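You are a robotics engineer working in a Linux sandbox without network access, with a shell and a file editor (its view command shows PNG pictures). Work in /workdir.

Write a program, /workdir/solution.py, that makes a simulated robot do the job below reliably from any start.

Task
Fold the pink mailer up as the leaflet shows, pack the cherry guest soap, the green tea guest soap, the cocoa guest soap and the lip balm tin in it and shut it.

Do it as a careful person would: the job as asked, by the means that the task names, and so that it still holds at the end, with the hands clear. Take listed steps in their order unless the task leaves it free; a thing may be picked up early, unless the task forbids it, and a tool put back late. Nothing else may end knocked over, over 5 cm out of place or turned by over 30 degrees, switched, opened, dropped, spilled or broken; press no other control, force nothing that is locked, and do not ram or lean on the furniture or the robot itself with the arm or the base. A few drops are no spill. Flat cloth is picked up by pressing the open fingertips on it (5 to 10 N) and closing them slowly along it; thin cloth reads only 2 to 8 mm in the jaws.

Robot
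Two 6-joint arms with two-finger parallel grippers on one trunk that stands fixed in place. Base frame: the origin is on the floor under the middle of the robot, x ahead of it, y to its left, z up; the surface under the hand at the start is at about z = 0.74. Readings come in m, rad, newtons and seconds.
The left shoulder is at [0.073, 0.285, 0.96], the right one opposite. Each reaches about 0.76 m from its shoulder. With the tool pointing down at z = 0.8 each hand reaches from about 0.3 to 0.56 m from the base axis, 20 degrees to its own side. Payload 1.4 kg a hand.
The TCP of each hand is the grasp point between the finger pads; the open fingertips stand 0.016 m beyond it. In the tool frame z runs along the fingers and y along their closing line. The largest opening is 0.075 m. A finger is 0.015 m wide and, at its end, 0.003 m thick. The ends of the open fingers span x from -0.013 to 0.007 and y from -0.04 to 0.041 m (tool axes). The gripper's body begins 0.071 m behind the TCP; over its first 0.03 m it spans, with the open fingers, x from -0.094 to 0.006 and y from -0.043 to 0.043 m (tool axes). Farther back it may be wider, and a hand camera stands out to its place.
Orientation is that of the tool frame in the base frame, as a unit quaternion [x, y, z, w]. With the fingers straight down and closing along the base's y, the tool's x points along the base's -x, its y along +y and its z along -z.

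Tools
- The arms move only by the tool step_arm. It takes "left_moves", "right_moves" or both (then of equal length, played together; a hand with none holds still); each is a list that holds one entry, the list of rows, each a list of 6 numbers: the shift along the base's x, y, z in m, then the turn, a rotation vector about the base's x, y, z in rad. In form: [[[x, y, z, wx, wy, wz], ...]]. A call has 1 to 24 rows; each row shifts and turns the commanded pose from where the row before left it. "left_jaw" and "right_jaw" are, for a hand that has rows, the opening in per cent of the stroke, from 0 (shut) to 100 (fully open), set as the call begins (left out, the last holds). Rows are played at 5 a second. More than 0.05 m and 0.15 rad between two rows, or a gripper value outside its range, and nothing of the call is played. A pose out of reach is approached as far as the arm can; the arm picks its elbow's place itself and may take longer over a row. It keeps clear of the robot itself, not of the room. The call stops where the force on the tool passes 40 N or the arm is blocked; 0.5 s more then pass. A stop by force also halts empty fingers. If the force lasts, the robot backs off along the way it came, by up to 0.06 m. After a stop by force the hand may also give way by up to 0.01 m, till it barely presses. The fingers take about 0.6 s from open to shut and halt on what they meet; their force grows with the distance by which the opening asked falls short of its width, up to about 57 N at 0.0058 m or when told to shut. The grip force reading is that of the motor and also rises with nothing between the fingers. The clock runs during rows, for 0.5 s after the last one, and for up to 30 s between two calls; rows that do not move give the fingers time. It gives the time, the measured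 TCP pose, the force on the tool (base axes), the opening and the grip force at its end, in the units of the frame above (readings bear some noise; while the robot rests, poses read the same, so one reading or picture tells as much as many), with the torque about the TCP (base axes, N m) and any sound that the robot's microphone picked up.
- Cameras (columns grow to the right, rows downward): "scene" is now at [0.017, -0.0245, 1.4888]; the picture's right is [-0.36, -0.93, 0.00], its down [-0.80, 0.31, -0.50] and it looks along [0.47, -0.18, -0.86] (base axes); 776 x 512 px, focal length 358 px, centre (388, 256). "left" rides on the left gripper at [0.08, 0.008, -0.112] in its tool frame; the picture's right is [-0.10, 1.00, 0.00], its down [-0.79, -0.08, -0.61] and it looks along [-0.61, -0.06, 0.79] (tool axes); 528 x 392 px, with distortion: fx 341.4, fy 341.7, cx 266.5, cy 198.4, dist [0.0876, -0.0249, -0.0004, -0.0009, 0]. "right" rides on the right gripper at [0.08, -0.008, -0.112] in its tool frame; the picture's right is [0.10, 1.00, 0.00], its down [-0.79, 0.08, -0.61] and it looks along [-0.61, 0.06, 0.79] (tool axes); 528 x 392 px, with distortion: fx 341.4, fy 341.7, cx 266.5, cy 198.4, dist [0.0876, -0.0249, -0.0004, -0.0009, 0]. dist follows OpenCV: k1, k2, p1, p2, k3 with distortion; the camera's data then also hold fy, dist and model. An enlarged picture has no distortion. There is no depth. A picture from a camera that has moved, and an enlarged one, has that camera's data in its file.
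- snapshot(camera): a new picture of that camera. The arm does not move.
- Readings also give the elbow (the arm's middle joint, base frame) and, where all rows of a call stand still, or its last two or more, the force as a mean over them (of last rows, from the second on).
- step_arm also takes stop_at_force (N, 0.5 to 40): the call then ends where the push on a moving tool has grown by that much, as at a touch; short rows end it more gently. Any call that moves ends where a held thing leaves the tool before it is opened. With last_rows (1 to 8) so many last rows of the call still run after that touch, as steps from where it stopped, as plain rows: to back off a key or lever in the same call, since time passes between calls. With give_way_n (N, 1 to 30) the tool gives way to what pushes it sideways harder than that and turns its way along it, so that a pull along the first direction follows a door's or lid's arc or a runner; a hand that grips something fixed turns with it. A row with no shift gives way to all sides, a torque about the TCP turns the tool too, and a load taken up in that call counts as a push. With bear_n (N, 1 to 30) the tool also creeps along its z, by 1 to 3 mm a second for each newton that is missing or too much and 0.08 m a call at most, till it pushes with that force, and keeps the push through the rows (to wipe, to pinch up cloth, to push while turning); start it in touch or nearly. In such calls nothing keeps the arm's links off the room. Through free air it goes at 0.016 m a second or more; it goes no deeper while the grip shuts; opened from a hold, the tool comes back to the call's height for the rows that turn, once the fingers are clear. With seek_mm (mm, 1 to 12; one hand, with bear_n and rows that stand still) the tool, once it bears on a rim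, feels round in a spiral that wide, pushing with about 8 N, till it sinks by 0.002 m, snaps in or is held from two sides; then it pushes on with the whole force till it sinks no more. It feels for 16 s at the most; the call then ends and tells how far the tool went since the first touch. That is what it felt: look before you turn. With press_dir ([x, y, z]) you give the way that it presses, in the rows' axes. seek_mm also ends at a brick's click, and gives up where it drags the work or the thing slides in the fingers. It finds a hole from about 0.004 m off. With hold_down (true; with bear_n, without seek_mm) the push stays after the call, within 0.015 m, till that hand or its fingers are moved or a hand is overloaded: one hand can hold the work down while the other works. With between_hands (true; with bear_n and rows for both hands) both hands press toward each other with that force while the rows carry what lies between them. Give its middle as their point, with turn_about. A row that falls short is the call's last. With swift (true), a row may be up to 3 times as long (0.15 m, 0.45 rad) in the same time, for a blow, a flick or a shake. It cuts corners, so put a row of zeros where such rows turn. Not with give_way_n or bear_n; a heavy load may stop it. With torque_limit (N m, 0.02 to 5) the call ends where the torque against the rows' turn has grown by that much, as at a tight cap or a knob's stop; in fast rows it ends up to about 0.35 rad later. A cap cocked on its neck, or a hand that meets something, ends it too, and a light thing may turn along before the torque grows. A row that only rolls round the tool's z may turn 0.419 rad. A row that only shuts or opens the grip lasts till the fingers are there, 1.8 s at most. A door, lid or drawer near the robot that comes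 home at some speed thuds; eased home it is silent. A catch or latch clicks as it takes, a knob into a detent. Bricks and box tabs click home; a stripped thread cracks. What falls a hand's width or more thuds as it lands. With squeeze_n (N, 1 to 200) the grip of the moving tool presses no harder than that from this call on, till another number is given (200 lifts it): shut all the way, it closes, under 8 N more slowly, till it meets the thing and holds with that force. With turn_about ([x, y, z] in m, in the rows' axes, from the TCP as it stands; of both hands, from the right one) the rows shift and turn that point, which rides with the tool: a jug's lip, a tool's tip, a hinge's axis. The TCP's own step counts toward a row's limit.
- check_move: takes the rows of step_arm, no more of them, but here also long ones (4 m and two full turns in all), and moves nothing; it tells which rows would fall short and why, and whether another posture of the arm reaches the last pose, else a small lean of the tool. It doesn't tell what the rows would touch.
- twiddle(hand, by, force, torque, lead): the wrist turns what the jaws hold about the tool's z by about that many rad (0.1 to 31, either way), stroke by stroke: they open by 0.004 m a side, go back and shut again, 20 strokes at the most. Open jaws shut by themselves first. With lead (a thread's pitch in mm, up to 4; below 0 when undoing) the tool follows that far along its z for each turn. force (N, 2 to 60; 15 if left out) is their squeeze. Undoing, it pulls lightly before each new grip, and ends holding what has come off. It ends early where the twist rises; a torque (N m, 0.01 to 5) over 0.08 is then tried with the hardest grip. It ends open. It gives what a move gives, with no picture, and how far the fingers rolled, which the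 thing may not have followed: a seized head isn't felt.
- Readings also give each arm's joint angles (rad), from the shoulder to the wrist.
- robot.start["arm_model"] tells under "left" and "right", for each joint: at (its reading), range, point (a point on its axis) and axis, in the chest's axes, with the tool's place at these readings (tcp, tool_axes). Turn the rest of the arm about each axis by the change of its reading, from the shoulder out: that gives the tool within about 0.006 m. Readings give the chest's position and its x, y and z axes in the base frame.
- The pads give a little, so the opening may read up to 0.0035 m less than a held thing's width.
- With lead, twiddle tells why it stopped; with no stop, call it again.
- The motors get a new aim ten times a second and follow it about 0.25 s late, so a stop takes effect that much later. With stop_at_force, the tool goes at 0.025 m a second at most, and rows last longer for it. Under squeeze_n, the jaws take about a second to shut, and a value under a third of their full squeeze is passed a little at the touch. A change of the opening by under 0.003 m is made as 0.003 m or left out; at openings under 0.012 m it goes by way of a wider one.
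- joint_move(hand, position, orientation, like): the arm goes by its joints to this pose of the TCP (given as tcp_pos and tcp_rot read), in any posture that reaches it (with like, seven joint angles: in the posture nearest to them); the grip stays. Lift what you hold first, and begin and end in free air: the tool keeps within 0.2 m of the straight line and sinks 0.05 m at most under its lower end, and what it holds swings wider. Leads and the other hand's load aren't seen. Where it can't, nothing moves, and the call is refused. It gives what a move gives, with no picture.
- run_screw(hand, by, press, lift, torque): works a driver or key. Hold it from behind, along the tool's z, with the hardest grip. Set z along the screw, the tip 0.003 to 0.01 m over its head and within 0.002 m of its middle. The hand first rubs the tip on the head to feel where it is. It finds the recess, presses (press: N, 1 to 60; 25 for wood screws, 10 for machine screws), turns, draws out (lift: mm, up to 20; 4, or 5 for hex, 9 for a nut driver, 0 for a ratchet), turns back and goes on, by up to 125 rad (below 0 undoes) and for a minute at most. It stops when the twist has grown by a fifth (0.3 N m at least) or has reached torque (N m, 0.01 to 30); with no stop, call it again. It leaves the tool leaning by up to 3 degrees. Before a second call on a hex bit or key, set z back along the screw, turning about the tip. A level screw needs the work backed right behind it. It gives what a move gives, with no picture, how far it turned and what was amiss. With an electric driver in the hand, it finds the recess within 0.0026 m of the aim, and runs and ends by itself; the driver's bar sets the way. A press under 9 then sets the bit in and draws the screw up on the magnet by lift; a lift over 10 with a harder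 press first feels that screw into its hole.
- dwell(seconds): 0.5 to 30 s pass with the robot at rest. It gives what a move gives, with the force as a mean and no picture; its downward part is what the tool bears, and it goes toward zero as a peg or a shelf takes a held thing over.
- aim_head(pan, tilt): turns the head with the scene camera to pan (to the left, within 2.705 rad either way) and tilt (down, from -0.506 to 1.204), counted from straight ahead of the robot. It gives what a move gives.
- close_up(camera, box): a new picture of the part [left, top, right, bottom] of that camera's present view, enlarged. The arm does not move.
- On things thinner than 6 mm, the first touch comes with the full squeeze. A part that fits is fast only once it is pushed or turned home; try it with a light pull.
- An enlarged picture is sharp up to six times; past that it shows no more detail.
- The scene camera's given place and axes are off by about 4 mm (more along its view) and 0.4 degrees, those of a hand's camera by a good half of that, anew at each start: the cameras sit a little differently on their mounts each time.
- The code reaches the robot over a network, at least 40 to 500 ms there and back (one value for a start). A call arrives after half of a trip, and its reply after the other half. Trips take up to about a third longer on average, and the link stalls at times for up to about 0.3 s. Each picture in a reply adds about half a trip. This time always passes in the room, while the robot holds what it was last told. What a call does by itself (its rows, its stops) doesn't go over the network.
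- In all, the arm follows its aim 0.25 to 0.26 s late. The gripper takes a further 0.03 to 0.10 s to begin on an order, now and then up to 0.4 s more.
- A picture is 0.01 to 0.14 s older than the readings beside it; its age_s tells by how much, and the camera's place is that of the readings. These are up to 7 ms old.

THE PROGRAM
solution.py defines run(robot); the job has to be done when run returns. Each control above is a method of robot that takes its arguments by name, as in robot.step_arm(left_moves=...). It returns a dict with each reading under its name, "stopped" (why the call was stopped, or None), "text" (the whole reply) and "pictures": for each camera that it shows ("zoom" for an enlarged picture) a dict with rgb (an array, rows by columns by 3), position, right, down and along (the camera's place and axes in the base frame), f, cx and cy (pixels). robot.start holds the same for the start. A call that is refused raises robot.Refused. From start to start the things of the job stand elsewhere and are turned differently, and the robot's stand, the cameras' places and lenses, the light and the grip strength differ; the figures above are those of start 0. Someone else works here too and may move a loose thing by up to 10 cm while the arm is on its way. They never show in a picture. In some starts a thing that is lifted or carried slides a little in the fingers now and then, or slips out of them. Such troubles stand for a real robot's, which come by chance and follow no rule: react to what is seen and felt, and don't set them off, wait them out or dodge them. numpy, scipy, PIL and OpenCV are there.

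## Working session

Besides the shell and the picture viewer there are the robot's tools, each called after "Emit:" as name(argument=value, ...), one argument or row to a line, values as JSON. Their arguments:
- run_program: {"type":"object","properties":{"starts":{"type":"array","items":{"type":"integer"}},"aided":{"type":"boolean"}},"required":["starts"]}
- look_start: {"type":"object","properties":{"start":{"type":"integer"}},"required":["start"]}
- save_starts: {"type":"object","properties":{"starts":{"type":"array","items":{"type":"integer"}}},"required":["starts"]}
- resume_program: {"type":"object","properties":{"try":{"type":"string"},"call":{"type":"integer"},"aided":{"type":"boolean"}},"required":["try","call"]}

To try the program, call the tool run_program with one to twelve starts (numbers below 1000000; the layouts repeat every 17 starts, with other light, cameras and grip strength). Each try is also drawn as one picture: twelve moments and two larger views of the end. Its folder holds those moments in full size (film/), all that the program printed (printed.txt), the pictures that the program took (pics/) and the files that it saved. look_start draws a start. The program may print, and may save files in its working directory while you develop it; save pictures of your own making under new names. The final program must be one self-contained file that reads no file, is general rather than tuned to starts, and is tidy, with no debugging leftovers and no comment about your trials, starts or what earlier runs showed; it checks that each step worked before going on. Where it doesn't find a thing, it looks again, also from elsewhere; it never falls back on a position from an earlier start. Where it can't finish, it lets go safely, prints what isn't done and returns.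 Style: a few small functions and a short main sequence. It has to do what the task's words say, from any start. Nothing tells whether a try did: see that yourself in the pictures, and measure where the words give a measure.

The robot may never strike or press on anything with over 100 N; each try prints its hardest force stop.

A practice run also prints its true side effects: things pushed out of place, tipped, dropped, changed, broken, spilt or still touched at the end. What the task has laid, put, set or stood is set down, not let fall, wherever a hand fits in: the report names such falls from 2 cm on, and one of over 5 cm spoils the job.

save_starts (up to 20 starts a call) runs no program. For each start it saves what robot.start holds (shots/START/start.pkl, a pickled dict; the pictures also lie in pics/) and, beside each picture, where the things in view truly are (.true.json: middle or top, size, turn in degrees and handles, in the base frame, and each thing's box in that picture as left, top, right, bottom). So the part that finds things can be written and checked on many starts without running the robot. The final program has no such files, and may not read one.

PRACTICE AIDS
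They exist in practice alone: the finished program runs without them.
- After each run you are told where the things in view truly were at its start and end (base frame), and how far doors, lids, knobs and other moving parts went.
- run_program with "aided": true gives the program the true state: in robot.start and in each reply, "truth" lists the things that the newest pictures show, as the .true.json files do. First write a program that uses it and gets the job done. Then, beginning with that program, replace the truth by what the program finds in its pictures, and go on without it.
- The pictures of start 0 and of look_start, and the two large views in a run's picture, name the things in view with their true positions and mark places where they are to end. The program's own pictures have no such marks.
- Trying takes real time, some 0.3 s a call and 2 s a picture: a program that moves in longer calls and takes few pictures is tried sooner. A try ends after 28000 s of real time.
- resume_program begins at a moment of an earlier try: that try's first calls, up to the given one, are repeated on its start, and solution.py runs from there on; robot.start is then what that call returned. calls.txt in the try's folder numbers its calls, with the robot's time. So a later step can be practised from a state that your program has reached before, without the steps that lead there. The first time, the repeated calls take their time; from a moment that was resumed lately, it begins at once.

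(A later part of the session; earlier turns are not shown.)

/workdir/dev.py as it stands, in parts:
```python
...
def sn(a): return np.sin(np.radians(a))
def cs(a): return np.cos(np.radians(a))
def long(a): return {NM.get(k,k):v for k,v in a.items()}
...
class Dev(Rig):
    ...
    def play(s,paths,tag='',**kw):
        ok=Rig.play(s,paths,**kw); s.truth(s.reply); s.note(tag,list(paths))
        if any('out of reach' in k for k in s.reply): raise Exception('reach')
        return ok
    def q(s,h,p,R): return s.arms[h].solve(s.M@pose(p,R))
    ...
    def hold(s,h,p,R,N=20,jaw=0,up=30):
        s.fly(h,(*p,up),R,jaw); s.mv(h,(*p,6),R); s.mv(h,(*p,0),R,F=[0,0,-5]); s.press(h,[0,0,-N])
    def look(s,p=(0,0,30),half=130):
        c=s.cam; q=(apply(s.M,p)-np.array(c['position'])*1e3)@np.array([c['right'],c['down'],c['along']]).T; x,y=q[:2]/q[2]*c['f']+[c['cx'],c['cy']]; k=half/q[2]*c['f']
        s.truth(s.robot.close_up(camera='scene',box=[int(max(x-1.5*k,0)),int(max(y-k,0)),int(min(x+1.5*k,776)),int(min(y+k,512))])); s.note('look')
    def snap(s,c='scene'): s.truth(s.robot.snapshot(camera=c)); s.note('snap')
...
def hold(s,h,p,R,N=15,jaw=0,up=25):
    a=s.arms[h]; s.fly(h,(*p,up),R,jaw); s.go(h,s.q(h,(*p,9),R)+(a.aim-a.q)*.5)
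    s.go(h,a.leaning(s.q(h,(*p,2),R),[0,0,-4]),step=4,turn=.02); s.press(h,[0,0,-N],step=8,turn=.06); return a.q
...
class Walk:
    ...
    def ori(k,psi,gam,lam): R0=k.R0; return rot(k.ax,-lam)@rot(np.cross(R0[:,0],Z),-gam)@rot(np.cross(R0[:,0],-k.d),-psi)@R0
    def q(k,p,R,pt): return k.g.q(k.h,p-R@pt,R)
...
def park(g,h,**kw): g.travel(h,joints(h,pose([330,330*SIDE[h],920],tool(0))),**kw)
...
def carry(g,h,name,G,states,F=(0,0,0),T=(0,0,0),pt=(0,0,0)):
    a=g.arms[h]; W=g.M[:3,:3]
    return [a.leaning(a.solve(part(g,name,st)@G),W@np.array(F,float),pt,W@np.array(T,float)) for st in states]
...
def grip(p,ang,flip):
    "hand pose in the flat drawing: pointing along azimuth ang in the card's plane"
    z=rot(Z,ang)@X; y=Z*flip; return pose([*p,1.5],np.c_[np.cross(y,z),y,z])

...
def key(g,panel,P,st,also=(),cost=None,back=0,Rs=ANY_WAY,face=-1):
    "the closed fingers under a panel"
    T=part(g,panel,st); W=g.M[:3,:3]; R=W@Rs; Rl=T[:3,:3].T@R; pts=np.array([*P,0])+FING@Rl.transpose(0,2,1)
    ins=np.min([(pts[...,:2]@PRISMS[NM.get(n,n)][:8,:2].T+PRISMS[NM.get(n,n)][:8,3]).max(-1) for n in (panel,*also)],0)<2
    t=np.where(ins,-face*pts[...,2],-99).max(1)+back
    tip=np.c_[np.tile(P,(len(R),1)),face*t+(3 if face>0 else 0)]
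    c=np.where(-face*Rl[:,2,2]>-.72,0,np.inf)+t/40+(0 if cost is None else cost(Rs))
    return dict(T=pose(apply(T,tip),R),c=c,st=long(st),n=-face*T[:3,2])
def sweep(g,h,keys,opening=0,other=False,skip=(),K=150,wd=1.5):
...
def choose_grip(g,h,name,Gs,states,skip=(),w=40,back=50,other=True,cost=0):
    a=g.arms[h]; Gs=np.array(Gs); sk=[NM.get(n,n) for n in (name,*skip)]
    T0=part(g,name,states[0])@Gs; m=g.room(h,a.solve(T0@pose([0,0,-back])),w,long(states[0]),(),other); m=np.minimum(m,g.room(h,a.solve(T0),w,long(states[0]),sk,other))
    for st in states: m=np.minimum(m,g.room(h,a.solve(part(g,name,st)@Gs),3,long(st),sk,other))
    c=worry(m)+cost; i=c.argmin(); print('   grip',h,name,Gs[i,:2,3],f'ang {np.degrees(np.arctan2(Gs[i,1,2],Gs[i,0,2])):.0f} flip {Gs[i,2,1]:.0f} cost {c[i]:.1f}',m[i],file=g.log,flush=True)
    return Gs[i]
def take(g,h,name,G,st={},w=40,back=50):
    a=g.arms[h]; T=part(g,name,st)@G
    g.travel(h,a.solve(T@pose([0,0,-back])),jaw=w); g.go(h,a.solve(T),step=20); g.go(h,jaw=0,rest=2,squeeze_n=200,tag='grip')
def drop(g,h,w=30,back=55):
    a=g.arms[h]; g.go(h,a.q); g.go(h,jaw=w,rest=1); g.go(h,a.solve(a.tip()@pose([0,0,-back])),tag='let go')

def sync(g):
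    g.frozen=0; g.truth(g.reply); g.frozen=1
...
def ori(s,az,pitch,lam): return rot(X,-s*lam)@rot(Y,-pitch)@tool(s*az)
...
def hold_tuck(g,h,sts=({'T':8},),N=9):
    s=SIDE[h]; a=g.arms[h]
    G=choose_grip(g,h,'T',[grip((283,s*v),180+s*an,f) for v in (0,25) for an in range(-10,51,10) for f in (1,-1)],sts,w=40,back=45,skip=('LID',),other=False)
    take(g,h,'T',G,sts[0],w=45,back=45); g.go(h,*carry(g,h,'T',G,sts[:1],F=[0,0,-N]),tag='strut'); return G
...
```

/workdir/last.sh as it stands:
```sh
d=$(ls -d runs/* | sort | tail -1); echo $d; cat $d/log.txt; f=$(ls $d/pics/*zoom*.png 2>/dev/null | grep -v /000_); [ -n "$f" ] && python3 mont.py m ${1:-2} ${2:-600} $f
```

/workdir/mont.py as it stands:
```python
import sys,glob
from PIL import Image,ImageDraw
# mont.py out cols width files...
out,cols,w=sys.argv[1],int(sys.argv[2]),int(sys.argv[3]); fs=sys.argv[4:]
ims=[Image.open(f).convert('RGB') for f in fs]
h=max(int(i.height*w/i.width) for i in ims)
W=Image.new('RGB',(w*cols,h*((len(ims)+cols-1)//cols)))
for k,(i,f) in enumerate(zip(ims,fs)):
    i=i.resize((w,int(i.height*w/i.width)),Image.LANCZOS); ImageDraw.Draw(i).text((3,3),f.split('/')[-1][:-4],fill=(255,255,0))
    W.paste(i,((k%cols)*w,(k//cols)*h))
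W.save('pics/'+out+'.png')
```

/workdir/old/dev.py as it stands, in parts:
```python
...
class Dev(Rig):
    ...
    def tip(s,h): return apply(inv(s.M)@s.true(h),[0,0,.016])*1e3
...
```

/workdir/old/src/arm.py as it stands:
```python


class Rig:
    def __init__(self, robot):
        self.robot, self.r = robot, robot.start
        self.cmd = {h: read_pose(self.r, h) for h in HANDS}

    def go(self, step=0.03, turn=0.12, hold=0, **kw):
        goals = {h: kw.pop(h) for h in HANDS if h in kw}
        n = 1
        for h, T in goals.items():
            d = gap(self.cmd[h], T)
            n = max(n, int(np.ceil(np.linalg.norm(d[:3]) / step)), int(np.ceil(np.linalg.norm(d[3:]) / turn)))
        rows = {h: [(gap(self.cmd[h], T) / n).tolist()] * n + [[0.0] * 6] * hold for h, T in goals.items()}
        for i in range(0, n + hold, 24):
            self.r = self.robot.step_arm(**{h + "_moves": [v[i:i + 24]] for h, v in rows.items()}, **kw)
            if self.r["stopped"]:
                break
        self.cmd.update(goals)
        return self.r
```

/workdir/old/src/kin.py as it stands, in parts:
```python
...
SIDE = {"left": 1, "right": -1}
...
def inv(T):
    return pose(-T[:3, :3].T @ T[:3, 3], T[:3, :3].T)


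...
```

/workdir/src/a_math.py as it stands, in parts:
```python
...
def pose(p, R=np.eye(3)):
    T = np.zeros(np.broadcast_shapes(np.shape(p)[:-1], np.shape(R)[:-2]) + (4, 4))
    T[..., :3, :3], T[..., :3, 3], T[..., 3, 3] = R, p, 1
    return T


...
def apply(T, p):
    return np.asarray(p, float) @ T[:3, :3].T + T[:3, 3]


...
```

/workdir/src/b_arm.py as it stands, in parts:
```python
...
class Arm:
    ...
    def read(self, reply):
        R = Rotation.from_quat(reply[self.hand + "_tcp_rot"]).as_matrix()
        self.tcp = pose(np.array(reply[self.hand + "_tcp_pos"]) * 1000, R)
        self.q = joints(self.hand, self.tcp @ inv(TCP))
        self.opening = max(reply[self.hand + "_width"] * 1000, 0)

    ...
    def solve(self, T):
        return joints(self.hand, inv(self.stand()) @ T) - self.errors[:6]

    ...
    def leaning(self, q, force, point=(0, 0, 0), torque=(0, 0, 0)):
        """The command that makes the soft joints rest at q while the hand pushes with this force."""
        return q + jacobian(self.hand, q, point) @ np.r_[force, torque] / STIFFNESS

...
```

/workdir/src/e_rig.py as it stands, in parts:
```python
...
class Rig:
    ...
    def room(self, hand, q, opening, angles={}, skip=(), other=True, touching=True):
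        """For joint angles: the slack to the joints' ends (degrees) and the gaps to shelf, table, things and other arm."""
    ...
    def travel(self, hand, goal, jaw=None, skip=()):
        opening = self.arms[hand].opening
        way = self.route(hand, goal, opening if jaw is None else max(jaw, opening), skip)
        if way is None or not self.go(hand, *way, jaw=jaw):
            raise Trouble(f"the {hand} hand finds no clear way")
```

View /workdir/pics/m.png

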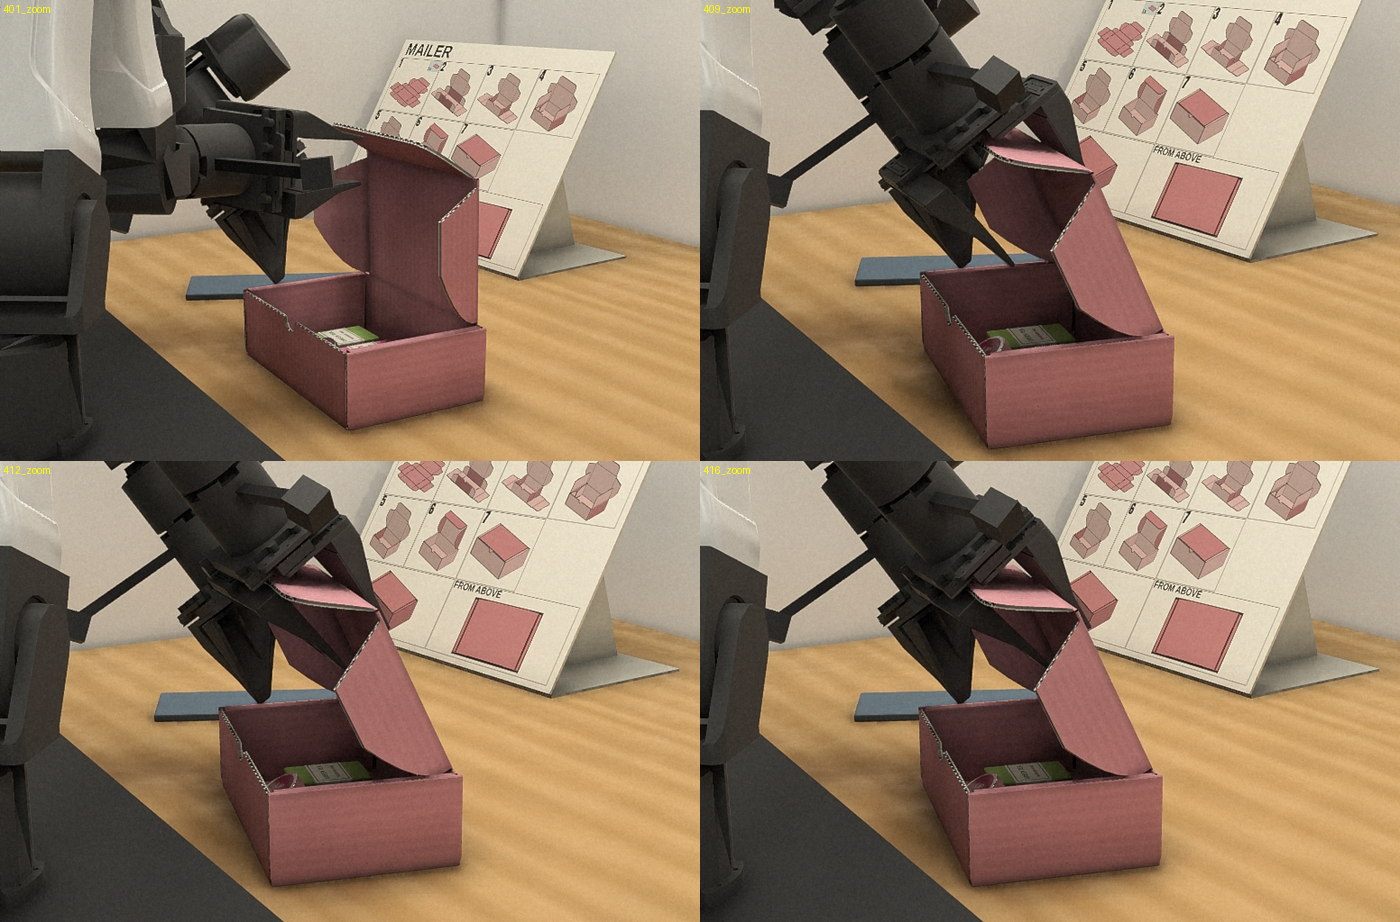

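```bash
cd /workdir && cat > solution.py <<'EOF'
exec(open('/workdir/dev.py').read())
def wing_grip(g,h,other=True):
    s=SIDE[h]; n=h+' wing'
    sts=[{n:0},{n:45},{n:92},{n:92,'LID':25},{n:90,'LID':50}]
    return choose_grip(g,h,n,[grip((127.3+86,s*(91.4+34)),180+s*an,s) for an in (10,15,20,25,30)],[{**st,'T':55} for st in sts],skip=('LID',),other=other,w=30,back=40)
def run(robot):
    g=Dev(robot,14,('109_start14',282)); sync(g)
    drop(g,'left'); g.snap(); sync(g)
    G={h:wing_grip(g,h,False) for h in SIDE}
    take(g,'left','lw',G['left'],w=30,back=40); g.go('left',*carry(g,'left','lw',G['left'],[{}],F=[0,0,-7]),tag='press')
    o='right'; arm=g.arms[o]; sts=[{'T':t,'LID':l} for t,l in ((8,0),(40,0),(65,0),(88,0),(100,-3))]
    Gt=choose_grip(g,o,'T',[grip((283,-v),180-an,f) for v in (0,25,40) for an in range(-10,51,10) for f in (1,-1)],sts,w=40,back=45,skip=('LID',))
    take(g,o,'T',Gt,sts[0],w=45,back=45)
    for st in sts[1:]: g.go(o,*carry(g,o,'T',Gt,[st],F=[0,0,-2],T=[0,-150,0]),tag='tuck')
    g.look((0,0,130),200); drop(g,o,45,75); g.snap()
    take(g,o,'rw',G[o],w=30,back=40); g.look((0,0,130),200)
    for w,L in ((45,0),(92,0),(93,15),(92,30),(91,50)):
        g.play({h:carry(g,h,h+' wing',G[h],[{h+' wing':w,'LID':L}],F=[0,0,-4]) for h in SIDE},tag=f'w{w} L{L}',step=15)
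        if L in (15,50): g.look((0,0,130),200)
EOF
```

```text
(no output)
```

Emit:
resume_program(
  try="runs/109_start14",
  call=282,
  aided=true,
)

```text
start 14: the program crashed; ended at 497 s after 16 calls; force stops 0; side effects: mailer flap is still touched; mailer left dust is still touched; picture: runs/113_start14/film.png
truly, at the start (base frame, m): pink mailer middle [0.412, -0.109, 0.741], turned -109.0 degrees; cherry guest soap middle [0.509, 0.232, 0.757], turned 64.0 degrees; pink mailer inside top [0.416, -0.11, 0.743], turned -109.0 degrees; green tea guest soap middle [0.419, 0.276, 0.757], turned 64.0 degrees; cocoa guest soap middle [0.371, -0.4, 0.757], turned -90.0 degrees; lip balm tin middle [0.471, -0.4, 0.757], turned -90.0 degrees; pink mailer right outer wall middle [0.367, -0.236, 0.741], turned to 0.0 degrees (shut 90.0, open 0.0); pink mailer right wall top middle [0.356, -0.269, 0.741], turned to 0.0 degrees (shut 90.0, open 0.0); pink mailer right inner wall middle [0.344, -0.302, 0.741], turned to 0.0 degrees (shut 90.0, open 0.0); pink mailer right back ear middle [0.458, -0.261, 0.741], turned to 0.0 degrees (shut 90.0, open 0.0); pink mailer right front ear middle [0.28, -0.199, 0.741], turned to -0.0 degrees (shut 90.0, open 0.0); sample board middle [0.421, -0.4, 0.744], turned -90.0 degrees; pink mailer back wall middle [0.502, -0.14, 0.741], turned to -0.0 degrees (shut 90.0, open 0.0); pink mailer front wall middle [0.322, -0.077, 0.741], turned to 0.0 degrees (shut 90.0, open 0.0); pink mailer right lid wing middle [0.554, -0.281, 0.741], turned to 0.0 degrees (shut 90.0, open 0.0); pink mailer left front ear middle [0.365, 0.044, 0.741], turned to -0.0 degrees (shut 90.0, open 0.0)
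truly, at the end (base frame, m): pink mailer middle [0.402, -0.042, 0.749], turned -90.0 degrees; cherry guest soap middle [0.417, -0.037, 0.758], turned 88.0 degrees; pink mailer inside top [0.406, -0.042, 0.75], turned -90.0 degrees; green tea guest soap middle [0.415, 0.012, 0.758], turned 89.0 degrees; cocoa guest soap middle [0.422, -0.092, 0.757], turned -91.0 degrees; lip balm tin middle [0.368, -0.03, 0.771], turned -73.0 degrees; pink mailer tuck flap middle [0.448, -0.042, 0.93], turned to 89.0 degrees (shut 90.0, open 0.0); pink mailer left lid wing middle [0.475, 0.073, 0.868], turned to 1.0 degrees (shut 90.0, open 0.0); pink mailer lid middle [0.475, -0.042, 0.866], turned to 6.5 degrees (shut 90.0, open 0.0); pink mailer left wall top middle [0.41, 0.058, 0.812], turned to 91.1 degrees (shut 90.0, open 0.0); pink mailer right lid wing middle [0.473, -0.158, 0.868], turned to 1.3 degrees (shut 90.0, open 0.0); pink mailer right wall top middle [0.408, -0.142, 0.812], turned to 87.3 degrees (shut 90.0, open 0.0); pink mailer left outer wall middle [0.406, 0.062, 0.781], turned to 89.6 degrees (shut 90.0, open 0.0); pink mailer left inner wall middle [0.406, 0.055, 0.781], turned to 88.2 degrees (shut 90.0, open 0.0); pink mailer front wall middle [0.341, -0.041, 0.788], turned to 89.2 degrees (shut 90.0, open 0.0); pink mailer back wall middle [0.469, -0.042, 0.773], turned to 89.2 degrees (shut 90.0, open 0.0)
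truly, parts that move: pink mailer right outer wall turns from 90 (shut) to 0 (open) degrees: 0 at the start, 0 to 0 on the way, 0 at the end; pink mailer right wall top turns from 90 (shut) to 0 (open) degrees: 0 at the start, 0 to 87.4 on the way, 87.3 at the end; pink mailer right inner wall turns from 90 (shut) to 0 (open) degrees: 0 at the start, 0 to 92 on the way, 92 at the end; pink mailer right back ear turns from 90 (shut) to 0 (open) degrees: 0 at the start, 0 to 0 on the way, 0 at the end; pink mailer right front ear turns from 90 (shut) to 0 (open) degrees: -0 at the start, -0 to -0 on the way, -0 at the end; pink mailer back wall turns from 90 (shut) to 0 (open) degrees: -0 at the start, -0 to 89.3 on the way, 89.2 at the end; pink mailer front wall turns from 90 (shut) to 0 (open) degrees: 0 at the start, 0 to 89.2 on the way, 89.2 at the end; pink mailer right lid wing turns from 90 (shut) to 0 (open) degrees: 0 at the start, 0 to 1.3 on the way, 1.3 at the end
Traceback (most recent call last):
  File "solution.py", line 14, in run
    for st in sts[1:]: g.go(o,*carry(g,o,'T',Gt,[st],F=[0,0,-2],T=[0,-150,0]),tag='tuck')
                       ~~~~^^^^^^^^^^^^^^^^^^^^^^^^^^^^^^^^^^^^^^^^^^^^^^^^^^^^^^^^^^^^^^
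  File "/workdir/src/e_rig.py", line 73, in go
    return self.play({hand: path or [self.arms[hand].aim]}, **options)
           ~~~~~~~~~^^^^^^^^^^^^^^^^^^^^^^^^^^^^^^^^^^^^^^^^^^^^^^^^^^
  File "<string>", line 52, in play
Exception: reach
```

```bash
cd /workdir && sh last.sh 2 700 | tail -48
```

```text
runs/113_start14
283  l[-66.4  36.6  47.1] P[-0.1 -0.1 -0. ] w2.4/59  M([0.398, -0.044, 0.742], -91.0, 0)
284  l[-66.8  36.2  47. ] P[-0.1 -0.   0.1] w30.4/0  M([0.398, -0.043, 0.741], -91.0, 0)
285 let go l[-71.6  54.9  89.3] P[-0.6  0.9  3.8] w30.4/0 
286 snap  
   grip left left wing [213.3 125.4] ang -160 flip 1 cost 153.5 [-42.1  -3.6  31.2   5.2  99. ]
   grip right right wing [ 213.3 -125.4] ang 170 flip -1 cost 114.2 [-32.9  18.4  50.   -2.7  99. ]
288  l[ 67.1 137.2 189.5] P[-0.3  1.   1.8] w30.4/0 
289  l[ 70.5 125.5 156.7] P[ 0.1 -0.9 -1.2] w30.4/0 
290 grip l[ 67.4 124.8 155.5] P[ 0.3 -0.5 -0.9] w1.9/59  M([0.398, -0.043, 0.742], -91.0, 0)
291 press l[ 66.9 126.2 153.5] P[ 0.3 -0.6 -7.4] w1.9/60 
   grip right T [283.   0.] ang 140 flip -1 cost 32.0 [-12.1  67.7 122.9  19.9  83.5]
292  r[ 55.  -32.9 257.1] P[ 1.   1.8 -0.5] w45.3/0 
293  r[ 61.7   0.3 229.8] P[ 0.8  1.2 -1.2] w45.3/0 
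294 grip r[ 63.4   0.9 230.2] P[ 0.2  0.6 -1. ] w2.1/59 T=8.8
295 tuck r[ 48.    0.  220.7] P[ 3.3  4.1 -4.5] w2.1/59 T=39.4 lw=0.8 LID=6.1 M([0.399, -0.043, 0.748], -91.0, 6)
296 tuck r[ 35.8   0.6 206.9] P[ 3.6  3.3 -2.9] w2.1/59 T=64.3 lw=1.3 M([0.399, -0.042, 0.749], -91.0, 7)
297 tuck r[ 31.1   1.  192.1] P[ 4.   3.2 -1.7] w2.1/59 T=87.3 LID=5.4 F=89.2 M([0.401, -0.042, 0.748], -91.0, 6)
298 tuck r[ 32.8   1.1 190.4] P[0. 0. 0.] w2.1/60 T=89 LID=6.5 M([0.402, -0.042, 0.749], -90.0, 7) [right hand out of reach, approached as far as the arm can: row 2 (row 2: joint 4 at its end (1 is at the shoulder); short by 0.006 m and 0.07 rad)]
```

```bash
cd /workdir && cat > solution.py <<'EOF'
exec(open('/workdir/dev.py').read())
def run(robot):
    g=Dev(robot,14,('110_start14',316)); sync(g); o='left'; s=1; arm=g.arms[o]; n=o+' wing'
    ks=[key(g,n,(127.3+d,s*(91.4+r)),{n:e},back=bk) for e,d,r,bk in ((55,62,44,10),(70,62,44,0),(105,62,42,0),(138,62,40,0),(152,62,40,0))]
    qs,c=sweep(g,o,ks,other=True); L=lambda i,F:arm.leaning(qs[i],ks[i]['n']*F)
    g.travel(o,qs[0],jaw=0)
    for i,F,wait in ((3,2.5,0),(3,2.5,25),(4,3,0),(4,6,0),(4,6,25)):
        g.go(o,*[L(j,F) for j in range(1,i+1)],step=20,tag=f'peak{i} F{F}')
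        if wait: g.reply=g.robot.dwell(seconds=wait); g.snap()
        g.go(o,*qs[i-1::-1],tag='off',step=20)
    g.robot.dwell(seconds=20); g.snap()
EOF
```

```text
(no output)
```

Emit:
resume_program(
  try="runs/110_start14",
  call=316,
  aided=true,
)

```text
start 14: the program ran to its end; ended at 619 s after 17 calls; force stops 0; side effects: mailer flap is still touched; picture: runs/114_start14/film.png
truly, at the start (base frame, m): pink mailer middle [0.412, -0.109, 0.741], turned -109.0 degrees; cherry guest soap middle [0.509, 0.232, 0.757], turned 64.0 degrees; pink mailer inside top [0.416, -0.11, 0.743], turned -109.0 degrees; green tea guest soap middle [0.419, 0.276, 0.757], turned 64.0 degrees; cocoa guest soap middle [0.371, -0.4, 0.757], turned -90.0 degrees; lip balm tin middle [0.471, -0.4, 0.757], turned -90.0 degrees; pink mailer right outer wall middle [0.367, -0.236, 0.741], turned to 0.0 degrees (shut 90.0, open 0.0); pink mailer right wall top middle [0.356, -0.269, 0.741], turned to 0.0 degrees (shut 90.0, open 0.0); pink mailer right inner wall middle [0.344, -0.302, 0.741], turned to 0.0 degrees (shut 90.0, open 0.0); pink mailer right back ear middle [0.458, -0.261, 0.741], turned to 0.0 degrees (shut 90.0, open 0.0); pink mailer right front ear middle [0.28, -0.199, 0.741], turned to -0.0 degrees (shut 90.0, open 0.0); sample board middle [0.421, -0.4, 0.744], turned -90.0 degrees; pink mailer back wall middle [0.502, -0.14, 0.741], turned to -0.0 degrees (shut 90.0, open 0.0); pink mailer front wall middle [0.322, -0.077, 0.741], turned to 0.0 degrees (shut 90.0, open 0.0); pink mailer right lid wing middle [0.554, -0.281, 0.741], turned to 0.0 degrees (shut 90.0, open 0.0); pink mailer left front ear middle [0.365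, 0.044, 0.741], turned to -0.0 degrees (shut 90.0, open 0.0)
truly, at the end (base frame, m): pink mailer middle [0.404, -0.043, 0.742], turned -92.0 degrees; cherry guest soap middle [0.42, -0.039, 0.752], turned 88.0 degrees; pink mailer inside top [0.408, -0.043, 0.743], turned -92.0 degrees; green tea guest soap middle [0.417, 0.01, 0.752], turned 89.0 degrees; cocoa guest soap middle [0.426, -0.094, 0.752], turned -92.0 degrees; lip balm tin middle [0.372, -0.036, 0.76], turned -76.0 degrees; pink mailer tuck flap middle [0.464, -0.045, 0.957], turned to 8.2 degrees (shut 90.0, open 0.0); pink mailer left lid wing middle [0.448, 0.042, 0.868], turned to 102.9 degrees (shut 90.0, open 0.0); pink mailer left wall top middle [0.407, 0.057, 0.804], turned to 91.1 degrees (shut 90.0, open 0.0); pink mailer left back ear middle [0.443, 0.056, 0.772], turned to 89.6 degrees (shut 90.0, open 0.0); pink mailer left outer wall middle [0.407, 0.061, 0.773], turned to 89.6 degrees (shut 90.0, open 0.0); pink mailer left inner wall middle [0.407, 0.053, 0.773], turned to 88.3 degrees (shut 90.0, open 0.0); pink mailer lid middle [0.469, -0.045, 0.867], turned to 1.0 degrees (shut 90.0, open 0.0); pink mailer left front ear middle [0.372, 0.058, 0.772], turned to 89.6 degrees (shut 90.0, open 0.0); pink mailer right lid wing middle [0.444, -0.145, 0.868], turned to 67.3 degrees (shut 90.0, open 0.0); pink mailer back wall middle [0.469, -0.045, 0.773], turned to 89.3 degrees (shut 90.0, open 0.0)
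truly, parts that move: pink mailer right outer wall turns from 90 (shut) to 0 (open) degrees: 0 at the start, 0 to 89.6 on the way, 89.6 at the end; pink mailer right wall top turns from 90 (shut) to 0 (open) degrees: 0 at the start, 0 to 87.4 on the way, 87.3 at the end; pink mailer right inner wall turns from 90 (shut) to 0 (open) degrees: 0 at the start, 0 to 92 on the way, 92 at the end; pink mailer right back ear turns from 90 (shut) to 0 (open) degrees: 0 at the start, 0 to 89.6 on the way, 89.6 at the end; pink mailer right front ear turns from 90 (shut) to 0 (open) degrees: -0 at the start, -0 to -0 on the way, -0 at the end; pink mailer back wall turns from 90 (shut) to 0 (open) degrees: -0 at the start, -0 to 90.1 on the way, 89.3 at the end; pink mailer front wall turns from 90 (shut) to 0 (open) degrees: 0 at the start, 0 to 89.4 on the way, 89.4 at the end; pink mailer right lid wing turns from 90 (shut) to 0 (open) degrees: 0 at the start, 0 to 134.7 on the way, 67.3 at the end
```

```bash
cd /workdir && sh last.sh 2 700 | tail -48
```

```text
runs/114_start14
   sweep left cost 1.0 0.4s 
       lean 70 to -60 x-145 [ 38.1 148.7  98.7  32.7 149.7] 
       lean 70 to -60 x-145 [ 37.4 136.4  98.4  27.1 133.9] 
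       lean 70 to -60 x-145 [ 34.  133.3  98.4  32.1 109.5] 
       lean 70 to -60 x-145 [ 32.3 143.3  98.6  22.3  90.2] 
       lean 70 to -60 x-145 [ 31.9 148.6  98.7  13.9  84.9]
317  l[ 39.3 131.4 130.2] P[ 1.4 -1.4  0.3]  M([0.404, -0.043, 0.742], -92.0, 0)
318 peak3 F2.5 l[ 32.9  65.6 129.2] P[ 2.1 -2.6 -0.3] lw=138.2
319 off l[ 36.6 127.9 123.8] P[-1.9  2.9  0.3] lw=71.6
320 peak3 F2.5 l[ 34.2  66.  129.5] P[ 2.3 -3.  -0.5] lw=139.4
322 snap  lw=141.2
323 off l[ 35.1 129.3 123.8] P[-1.1  1.7  0.4] lw=84.2
324 peak4 F3 l[ 41.5  60.1 129.7] P[ 1.7 -1.4 -0.3] lw=154.7 T=7
325 off l[ 36.1 129.  125.7] P[-1.6  2.  -0.1] lw=87.1
326 peak4 F6 l[ 52.2  61.4 138.5] P[ 2.8 -2.4 -0.9] lw=171 T=7.4
327 off l[ 36.8 128.6 124.5] P[-1.8  2.3 -0.4] lw=91.7
328 peak4 F6 l[ 51.8  59.2 137.2] P[ 1.9 -0.6 -0.5] lw=171.1
330 snap  T=8.2 B=89.3
331 off l[ 35.6 129.4 122. ] P[-1.   1.7  0.7] lw=102.9
333 snap  
```

```bash
cd /workdir && cat > solution.py <<'EOF'
exec(open('/workdir/dev.py').read())
def run(robot):
    g=Dev(robot,14,('110_start14',316)); sync(g); o='left'; s=1; arm=g.arms[o]; n=o+' wing'
    ks=[key(g,n,(127.3+d,s*(91.4+r)),{n:e},back=bk) for e,d,r,bk in ((55,62,44,10),(70,62,44,0),(105,62,42,0),(133,62,40,0))]
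    qs,c=sweep(g,o,ks,other=True); L=lambda i,F:arm.leaning(qs[i],ks[i]['n']*F)
    g.travel(o,qs[0],jaw=0)
    for i,F,waits in ((2,1.5,(30,)),(2,1.5,(30,30)),(3,2.5,(5,)),(3,2.5,(10,)),(3,2.5,(30,)),(3,2.5,(30,30)),(3,2.5,(30,30,30,30))):
        g.go(o,*[L(j,F) for j in range(1,i+1)],step=20,tag=f'peak{i} {waits}'); t0=time.time()
        for w in waits: g.reply=g.robot.dwell(seconds=w)
        print('   real',round(time.time()-t0,1),file=g.log); g.go(o)
        g.go(o,*qs[i-1::-1],tag='off',step=20)
    g.robot.dwell(seconds=30); g.robot.dwell(seconds=30); g.snap()
EOF
```

```text
(no output)
```

Emit:
resume_program(
  try="runs/110_start14",
  call=316,
  aided=true,
)

```text
start 14: the program ran to its end; ended at 940 s after 37 calls; force stops 0; side effects: mailer flap is still touched; picture: runs/115_start14/film.png
truly, at the start (base frame, m): pink mailer middle [0.412, -0.109, 0.741], turned -109.0 degrees; cherry guest soap middle [0.509, 0.232, 0.757], turned 64.0 degrees; pink mailer inside top [0.416, -0.11, 0.743], turned -109.0 degrees; green tea guest soap middle [0.419, 0.276, 0.757], turned 64.0 degrees; cocoa guest soap middle [0.371, -0.4, 0.757], turned -90.0 degrees; lip balm tin middle [0.471, -0.4, 0.757], turned -90.0 degrees; pink mailer right outer wall middle [0.367, -0.236, 0.741], turned to 0.0 degrees (shut 90.0, open 0.0); pink mailer right wall top middle [0.356, -0.269, 0.741], turned to 0.0 degrees (shut 90.0, open 0.0); pink mailer right inner wall middle [0.344, -0.302, 0.741], turned to 0.0 degrees (shut 90.0, open 0.0); pink mailer right back ear middle [0.458, -0.261, 0.741], turned to 0.0 degrees (shut 90.0, open 0.0); pink mailer right front ear middle [0.28, -0.199, 0.741], turned to -0.0 degrees (shut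 90.0, open 0.0); sample board middle [0.421, -0.4, 0.744], turned -90.0 degrees; pink mailer back wall middle [0.502, -0.14, 0.741], turned to -0.0 degrees (shut 90.0, open 0.0); pink mailer front wall middle [0.322, -0.077, 0.741], turned to 0.0 degrees (shut 90.0, open 0.0); pink mailer right lid wing middle [0.554, -0.281, 0.741], turned to 0.0 degrees (shut 90.0, open 0.0); pink mailer left front ear middle [0.365, 0.044, 0.741], turned to -0.0 degrees (shut 90.0, open 0.0)
truly, at the end (base frame, m): pink mailer middle [0.406, -0.043, 0.742], turned -92.0 degrees; cherry guest soap middle [0.422, -0.04, 0.752], turned 88.0 degrees; pink mailer inside top [0.41, -0.043, 0.743], turned -92.0 degrees; green tea guest soap middle [0.419, 0.01, 0.752], turned 88.0 degrees; cocoa guest soap middle [0.427, -0.095, 0.752], turned -92.0 degrees; lip balm tin middle [0.372, -0.035, 0.752], turned -73.0 degrees; pink mailer tuck flap middle [0.464, -0.045, 0.957], turned to 7.7 degrees (shut 90.0, open 0.0); pink mailer left lid wing middle [0.449, 0.05, 0.868], turned to 82.7 degrees (shut 90.0, open 0.0); pink mailer left wall top middle [0.409, 0.057, 0.804], turned to 90.9 degrees (shut 90.0, open 0.0); pink mailer left outer wall middle [0.409, 0.06, 0.773], turned to 89.6 degrees (shut 90.0, open 0.0); pink mailer left inner wall middle [0.409, 0.053, 0.773], turned to 88.4 degrees (shut 90.0, open 0.0); pink mailer lid middle [0.469, -0.045, 0.867], turned to 1.5 degrees (shut 90.0, open 0.0); pink mailer left front ear middle [0.374, 0.058, 0.772], turned to 89.6 degrees (shut 90.0, open 0.0); pink mailer right lid wing middle [0.444, -0.146, 0.868], turned to 67.3 degrees (shut 90.0, open 0.0); pink mailer back wall middle [0.47, -0.045, 0.773], turned to 89.3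 degrees (shut 90.0, open 0.0); pink mailer front wall middle [0.341, -0.041, 0.773], turned to 89.6 degrees (shut 90.0, open 0.0)
truly, parts that move: pink mailer right outer wall turns from 90 (shut) to 0 (open) degrees: 0 at the start, 0 to 0 on the way, 0 at the end; pink mailer right wall top turns from 90 (shut) to 0 (open) degrees: 0 at the start, 0 to 0 on the way, 0 at the end; pink mailer right inner wall turns from 90 (shut) to 0 (open) degrees: 0 at the start, 0 to 0 on the way, 0 at the end; pink mailer right back ear turns from 90 (shut) to 0 (open) degrees: 0 at the start, 0 to 0 on the way, 0 at the end; pink mailer right front ear turns from 90 (shut) to 0 (open) degrees: -0 at the start, -0 to -0 on the way, -0 at the end; pink mailer back wall turns from 90 (shut) to 0 (open) degrees: -0 at the start, -0 to 90.1 on the way, 89.3 at the end; pink mailer front wall turns from 90 (shut) to 0 (open) degrees: 0 at the start, 0 to 89.6 on the way, 89.6 at the end; pink mailer right lid wing turns from 90 (shut) to 0 (open) degrees: 0 at the start, 0 to 67.4 on the way, 67.3 at the end
```

```bash
cd /workdir && sh last.sh 2 700 | tail -48 | cut -c1-120
```

```text
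runs/115_start14
   sweep left cost 0.7 0.3s 
       lean 70 to -60 x-145 [ 38.1 148.7  98.7  32.7 149.7] 
       lean 70 to -60 x-145 [ 37.4 136.4  98.4  27.1 133.9] 
       lean 70 to -60 x-145 [ 34.  133.3  98.4  32.1 109.5] 
       lean 70 to -60 x-145 [ 32.4 141.7  98.6  25.3  92.4]
317  l[ 40.2 131.1 131. ] P[ 0.7 -0.8 -0.4]  M([0.404, -0.043, 0.742], -92.0, 0)
318 peak2 (30,) l[ 22.3  81.9 129. ] P[-0.1  0.  -0.1] lw=109.4
   real 61.6
320  l[ 21.4  80.5 128.7] P[-0.6  1.2  0.1] lw=110.3
321 off l[ 36.5 129.  126.7] P[-1.   1.7  0.2] lw=67.6
322 peak2 (30, 30) l[ 22.9  84.7 126.7] P[ 0.9 -2.1 -0.1] lw=105.9
   real 117.4
325  l[ 21.   83.3 125.9] P[ 0.4 -0.7  0.3] lw=107
326 off l[ 35.6 128.4 125.6] P[-2.   2.7 -0.1] lw=67.6 F=89.5
327 peak3 (5,) l[ 30.8  69.  125.9] P[ 2.  -3.2 -0.9] lw=130.2
   real 12.5
329  l[ 30.9  68.6 126.3] P[ 2.  -3.1 -1. ] lw=130.9
330 off l[ 37.  129.  124.5] P[-1.8  2.  -0.8] lw=75.5
331 peak3 (10,) l[ 32.8  67.8 129.9] P[ 2.  -2.8 -0.5] lw=134.7
   real 24.5
333  l[ 33.5  66.9 130.3] P[ 1.7 -2.2 -0.4] lw=135.7
334 off l[ 37.4 130.4 124.9] P[-1.   1.  -0.1] lw=80.7
335 peak3 (30,) l[ 34.1  69.2 129.9] P[ 2.5 -3.9 -0.7] lw=133.7
   real 70.2
337  l[ 34.2  67.9 129.8] P[ 2.2 -3.1 -0.4] lw=135 T=7
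338 off l[ 37.3 128.7 124.7] P[-1.3  2.1  0.4] lw=80.7
339 peak3 (30, 30) l[ 32.   66.7 129.3] P[ 1.5 -1.9 -0.1] lw=133.6
   real 140.2
342  l[ 32.8  64.4 129.8] P[ 1.  -0.4  0.2] lw=136.5 lt=91 M([0.405, -0.043, 0.742], -92.0, 0)
343 off l[ 35.  128.3 121.6] P[-1.9  2.6 -0.3] lw=81.4
344 peak3 (30, 30, 30, 30) l[ 34.3  66.3 133.8] P[ 1.6 -1.9  0.3] lw=135.8
   real 288.0
349  l[ 35.6  63.7 132.9] P[ 1.1 -0.2  0.7] lw=138.5 T=7.7 li=88.4 B=89.3
350 off l[ 37.6 129.3 126.9] P[-1.3  1.7  0.1] lw=82.7 M([0.406, -0.043, 0.742], -92.0, 0)
353 snap  
```

```bash
cd /workdir; for r in 046 056 057; do echo "== $r"; cat runs/${r}_start14/solution.py; done; echo; cut -c1-170 runs/056_start14/log.txt | tail -22; cut -c1-170 runs/057_start14/log.txt
```

```text
== 046
exec(open('/workdir/dev.py').read())
def run(robot):
    g=Dev(robot,14,('044_start14',9)); h='left'; o='right'; arm=g.arms[h]; g.M=pose([412,-109,740],rot(Z,-19)); g.frozen=1
    k=Walk(g,h,(-127,54),(-1,0),tool(-90),w=75); E=k.E; W=g.M[:3,:3]
    def at(b,f,D,gam,lam,w): 
        pt=np.array([0,np.sign(k.L[1])*w/2,-D]); return k.q(swung(E,b,f),k.ori(0,gam,lam),pt),pt
    def sw(b,f,D,gam,lam,w,R,**kw):
        q,pt=at(b,f,D,gam,lam,w); F=rot(Y,b)@[R,0,1.3]; return arm.leaning(q,W@F,pt)
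    g.go(h,sw(8,3,8,25,40,75,3),sw(16,5,12,25,40,75,3),sw(30,8,25,25,40,75,2),step=20,tag='b30')
    g.go(h,sw(44,8,38,25,38,25,1),jaw=25,step=20,tag='b42')
    g.go(h,sw(44,8,38,25,38,3,0),jaw=0,rest=2,tag='grip')
    G=inv(part(g,'F',{'floor':g.M@about([64,0,1.5],rot(Y,g.angles['back']))}))@arm.tip(); print(G,file=g.log)
    leave(g,o,60); park(g,o)
    g.M=pose([400,-105,740],rot(Z,-19))
    g.go(h,*carry(g,h,'F',G,[{'floor':g.M@about([64,0,1.5],rot(Y,b)),'F':f} for b,f in ((25,35),(8,60))],F=[0,0,-1],T=[0,200,0]),*carry(g,h,'F',G,[{'F':f} for f in (80,95,108)],F=[0,0,-4],T=[0,250,0]),tag='fold')
    g.look((0,0,60),190)
    g.go(h,*carry(g,h,'F',G,[{'F':85}],F=[0,0,-1]),tag='relax')
    g.frozen=0; g.truth(g.reply); g.note()
    G=inv(part(g,'F',{}))@arm.tip(); print(G,file=g.log)
    pickle.dump(G,open('/workdir/G.pkl','wb'))
== 056
exec(open('/workdir/dev.py').read())
def run(robot):
    g=Dev(robot,14,('049_start14',23)); h='left'; o='right'; arm=g.arms[h]; M0=pose([412,-109,740],rot(Z,-19)); g.frozen=1
    G=pickle.load(open('/workdir/G.pkl','rb')); pt=apply(inv(G),[-64,40,1.5])
    up=lambda b,f:{'floor':g.M@about([64,0,1.5],rot(Y,b)),'F':f,'B':b}
    g.M=M0@pose([-108,0,0]); solids=g.solids
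    def sw(b,P,Mf=0,fmax=10,H=0):
        fs=np.arange(fmax,-100,-3); q=np.array(carry(g,h,'F',G,[up(b,f) for f in fs],F=[H,0,-P],pt=pt,T=[0,Mf,0])); m=g.room(h,q,3,long(up(b,0)),['front'])
        i=np.argmax((m[:,0]>12)&(b+fs<=115)); print(b,fs[i],m[i],file=g.log); return q[i]
    g.go(h,sw(108,11,-200,-20,2),tag='press')
    a=g.arms[o]; T=a.tip(); g.go(o,a.q,a.solve(pose(g.M[:3,:3]@[5,-40,25])@T),a.solve(pose(g.M[:3,:3]@[0,-190,70])@T),tag='leave')
    st=up(110,-20); g.solids=lambda a={},skip=():solids({**long(st),**a},skip); g.travel(o,joints(o,pose([300,-450,920],tool(0)))); g.solids=solids
    g.go(h,sw(125,8,-200,H=1),tag='b125')
    g.go(h,sw(140,6,-200),sw(155,5,-200),tag='b155')
    g.go(h,sw(168,5,-200),tag='b168'); g.look((130,0,60),190)
    g.go(h,sw(155,3),sw(140,3),sw(120,3),sw(100,2),sw(80,1,0,0),tag='b80')
    way=[]
    for b,f,u in ((62,0,-90),(44,10,-50),(25,35,-20),(8,60,-10)):
        g.M=M0@pose([u,0,0]); way+=carry(g,h,'F',G,[up(b,f)],F=[0,0,-1],T=[0,100,0])
    g.go(h,*way,*carry(g,h,'F',G,[{'F':f} for f in (80,90)],F=[0,0,-3],T=[0,150,0]),tag='fold')
    g.frozen=0; g.truth(g.reply); g.look((0,0,90),190)
    G=inv(part(g,'F',{}))@arm.tip(); print(G,file=g.log)
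== 057
exec(open('/workdir/dev.py').read())
def run(robot):
    g=Dev(robot,14,('056_start14',27)); h='left'; o='right'; arm=g.arms[h]; M0=pose([412,-109,740],rot(Z,-19)); g.frozen=1
    G=pickle.load(open('/workdir/G.pkl','rb')); pt=apply(inv(G),[-64,40,1.5])
    up=lambda b,f:{'floor':g.M@about([64,0,1.5],rot(Y,b)),'F':f,'B':b}
    g.M=M0@pose([-108,0,0]); solids=g.solids
    def sw(b,P,Mf=0,fmax=10,H=0):
        fs=np.arange(fmax,-100,-3); q=np.array(carry(g,h,'F',G,[up(b,f) for f in fs],F=[H,0,-P],pt=pt,T=[0,Mf,0])); m=g.room(h,q,3,long(up(b,0)),['front'])
        i=np.argmax((m[:,0]>10)&(b+fs<=115)); print(b,fs[i],m[i],file=g.log); return q[i]
    g.go(h,sw(143,8,-150,H=1),tag='b143',rest=1)
    g.go(h,sw(125,2),sw(110,2,0,-25),tag='b110'); g.go(h,sw(90,2,0,-22),sw(70,2,0,-18),tag='b70')
    for b,f,u in ((55,-10,-80),(40,5,-50),(25,30,-20),(8,60,-10)):
        g.M=M0@pose([u,0,0]); q=carry(g,h,'F',G,[up(b,f)],F=[0,0,-2],T=[0,50,0]); print(g.room(h,q[0],3),file=g.log); g.go(h,*q)
    g.go(h,*carry(g,h,'F',G,[{'F':f} for f in (80,90)],F=[0,0,-3],T=[0,150,0]),tag='fold')
    g.frozen=0; g.truth(g.reply); g.look((0,0,90),190)
    G=inv(part(g,'F',{}))@arm.tip(); print(G,file=g.log)

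25 leave r[ 191.9 -213.6   66.9] P[-0.2 -0.2 -0.6] F=-18.6 ro=-0.2 lo=-0.3 M([0.392, -0.1, 0.803], -109.0, 107)
26  r[ 120.1 -363.9  177.1] P[-0.4 -0.4 -0.3] F=-19.9 B=107.9 M([0.393, -0.1, 0.803], -109.0, 108)
125 -44 [ 23.4 197.2 134.2  29.9 286.3]
27 b125 l[136.1  44.  138.1] P[ 2.4 -0.8 -9.8] w2.2/60 F=-43 B=124.4 M([0.409, -0.106, 0.794], -109.0, 125)
140 -62 [ 22.9 202.1 115.4  37.  286.9]
155 -77 [ 16.  213.7  91.3  39.9 291.1]
28 b155 l[178.4  42.7 104. ] P[ 2.5 -1.7 -9.4] w2.2/59 F=-77.7 lo=-1.7 LID=16.4 B=138.5 lbe=-2.3 M([0.432, -0.114, 0.786], -109.0, 155)
168 -92 [ 21.5 204.5  62.1  38.4 299.9]
29 b168 l[196.2  41.1  79.5] P[  2.7  -2.2 -10.8] w2.2/59 F=-101.7 LID=35.4 lo=-1.1 B=139.6 lbe=-5 M([0.446, -0.118, 0.784], -109.0, 175)
30 look  F=-104 LID=37 lbe=-5.6 M([0.447, -0.119, 0.783], -109.0, 177)
155 -77 [ 15.7 216.2  99.5  47.  286.9]
140 -62 [ 22.3 207.2 128.3  47.5 281. ]
120 -35 [ 12.6 209.6 161.1  40.8 277.3]
100 -11 [ 18.5 198.2 182.4  23.8 281.8]
80 0 [ 42.7 147.7 184.7  24.3 302.9]
31 b80 l[ 39.5  40.3 158.8] P[-0.1 -0.1 -1.3] w2.2/59 F=-36.4 B=106.5 lbe=-0.8 LID=13.7 M([0.327, -0.078, 0.81], -109.0, 116)
32 fold l[-57.2  40.8  39.4] P[-1.9  0.2 -1.2] w2.4/59 F=-114.6 LID=62.8 lw=0.5 B=139.9 lbe=-7.1 M([0.294, -0.067, 0.773], -110.0, 157)
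33 look   M([0.293, -0.067, 0.773], -110.0, 157)
[[ -0.4  -0.4  -0.8 -32.4]
 [  0.9  -0.   -0.4  40.8]
 [  0.2  -0.9   0.3 -20.4]
 [  0.    0.    0.    1. ]]
143 -65 [ 21.7 203.9 101.6  30.1 293.2]
28 b143 l[162.   44.3 115.8] P[ 2.3 -0.9 -9.7] w2.2/59 F=-63.6 lo=-1.7 LID=4.6 B=137.3 lbe=-0.6 M([0.423, -0.11, 0.786], -109.0, 142)
125 -41 [ 10.9 214.4 159.1  47.5 275.5]
110 -25 [ 23.1 201.  175.4  30.9 279.4]
29 b110 l[113.5  43.2 152.2] P[-1.3  0.1 -1. ] w2.2/59 F=-29.3 lo=-1.2 B=113.1 lbe=0.2 LID=0.4 M([0.397, -0.101, 0.801], -109.0, 113)
90 -22 [ 55.3 129.5 175.5  32.  308.2]
70 -18 [ 44.9  57.4 154.9  32.  334.1]
30 b70 l[  3.   40.9 148.5] P[ 0.3 -0.4 -2.7] w2.2/59 F=-21.3 B=72.9 M([0.351, -0.087, 0.803], -109.0, 73)
[ 35.8  24.8 132.6 129.8 352.8]
31  l[-24.3  40.9 145.2] P[ 2.4 -1.8 -5.2] w2.2/59 F=-32.9 B=75.3 M([0.353, -0.087, 0.804], -109.0, 76)
[ 34.8   6.8 110.2 111.6 356. ]
32  l[-42.1  35.9 139.1] P[  7.6  -4.2 -10.8] w2.4/59 F=-30.4 lo=0.1 B=69.4 M([0.37, -0.1, 0.802], -109.0, 70)
[ 44.7  27.4  91.8  97.2 344.9]
33  l[-73.9  40.2  85. ] P[ 2.5 -0.9 -6. ] w2.2/59 F=26.9 B=55.3 M([0.395, -0.105, 0.771], -110.0, 27)
[ 56.5  52.3  66.3  38.3 338.5]
34  l[-71.6  38.4  56.1] P[-0.4 -0.1 -3.2] w2.2/58 F=54.1 M([0.406, -0.111, 0.755], -110.0, 12)
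35 fold l[-62.5  39.3  33.6] P[-1.8  1.3  0.7] w2.4/58 F=88 M([0.404, -0.11, 0.742], -110.0, 0)
36 look  
[[  0.4   0.    0.9 -96.2]
 [  0.9   0.   -0.4  41.7]
 [ -0.    1.   -0.    0.6]
 [  0.    0.    0.    1. ]]
```

```bash
cd /workdir
cat >> dev.py <<'EOF'
def wing(g,o,peak=147):
    s=SIDE[o]; arm=g.arms[o]; n=o+' wing'
    ks=[key(g,n,(127.3+d,s*(91.4+r)),{n:e},back=bk) for e,d,r,bk in ((0,62,44,10),(0,62,44,0),(35,62,44,0),(70,62,44,0),(110,62,42,0),(peak,62,40,0))]
    qs,c=sweep(g,o,ks,other=True)
    g.travel(o,arm.solve(arm.tip(qs[0])@pose([0,0,-35])),jaw=0)
    g.go(o,qs[0],*[arm.leaning(q,k['n']*2.5) for q,k in zip(qs[2:],ks[2:])],step=20,tag='wing',rest=20)
    g.go(o,*qs[-2:2:-1],arm.solve(arm.tip(qs[3])@pose([0,0,-45])),tag='off'); sync(g)
def vq(g,o,L,t,p,az,b=38,v=0,gapw=0,F=(0,0,0)):
    s=SIDE[o]; d=lambda f:np.array([-sn(f),0,cs(f)]); C=np.array([64,v,64.8])+123.7*d(L); P2=C+b*d(L+t)+1.5*d(L+t-90); c=d(90+p)
    w=((P2-C)@d(L+90)+1.5+gapw)/(c@d(L+90)); q=g.q(o,P2-c*w/2,ori(s,az,p,0))
    return g.arms[o].leaning(q,g.M[:3,:3]@F),w,g.room(o,q,w,long({'LID':L,'T':t}),['lid','tuck'])
EOF
cat > solution.py <<'EOF'
exec(open('/workdir/dev.py').read())
def run(robot):
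    g=Dev(robot,14,('109_start14',282)); sync(g)
    drop(g,'left'); g.snap(); sync(g)
    hold_tuck(g,'left'); sync(g); wing(g,'right'); drop(g,'left',45,50); park(g,'left'); g.snap(); sync(g)
    sts=[{'T':t,'LID':l} for t,l in ((8,0),(35,2),(60,3),(85,3))]
    G=hold_tuck(g,'right',sts); sync(g); wing(g,'left'); park(g,'left'); o='right'; arm=g.arms[o]; sync(g)
    pt=apply(inv(G),[251,0,1.5])
    for st in sts[1:]: g.go(o,*carry(g,o,'T',G,[st],F=[1.5,0,-6],T=[0,-130,0],pt=pt),tag='tuck',rest=12*(st is sts[-1]))
    g.go(o,*carry(g,o,'T',G,[{'T':50,'LID':1}]),tag='back'); drop(g,o,30,45); g.snap(); sync(g); g.look((0,0,130),200)
EOF
```

```text
(no output)
```

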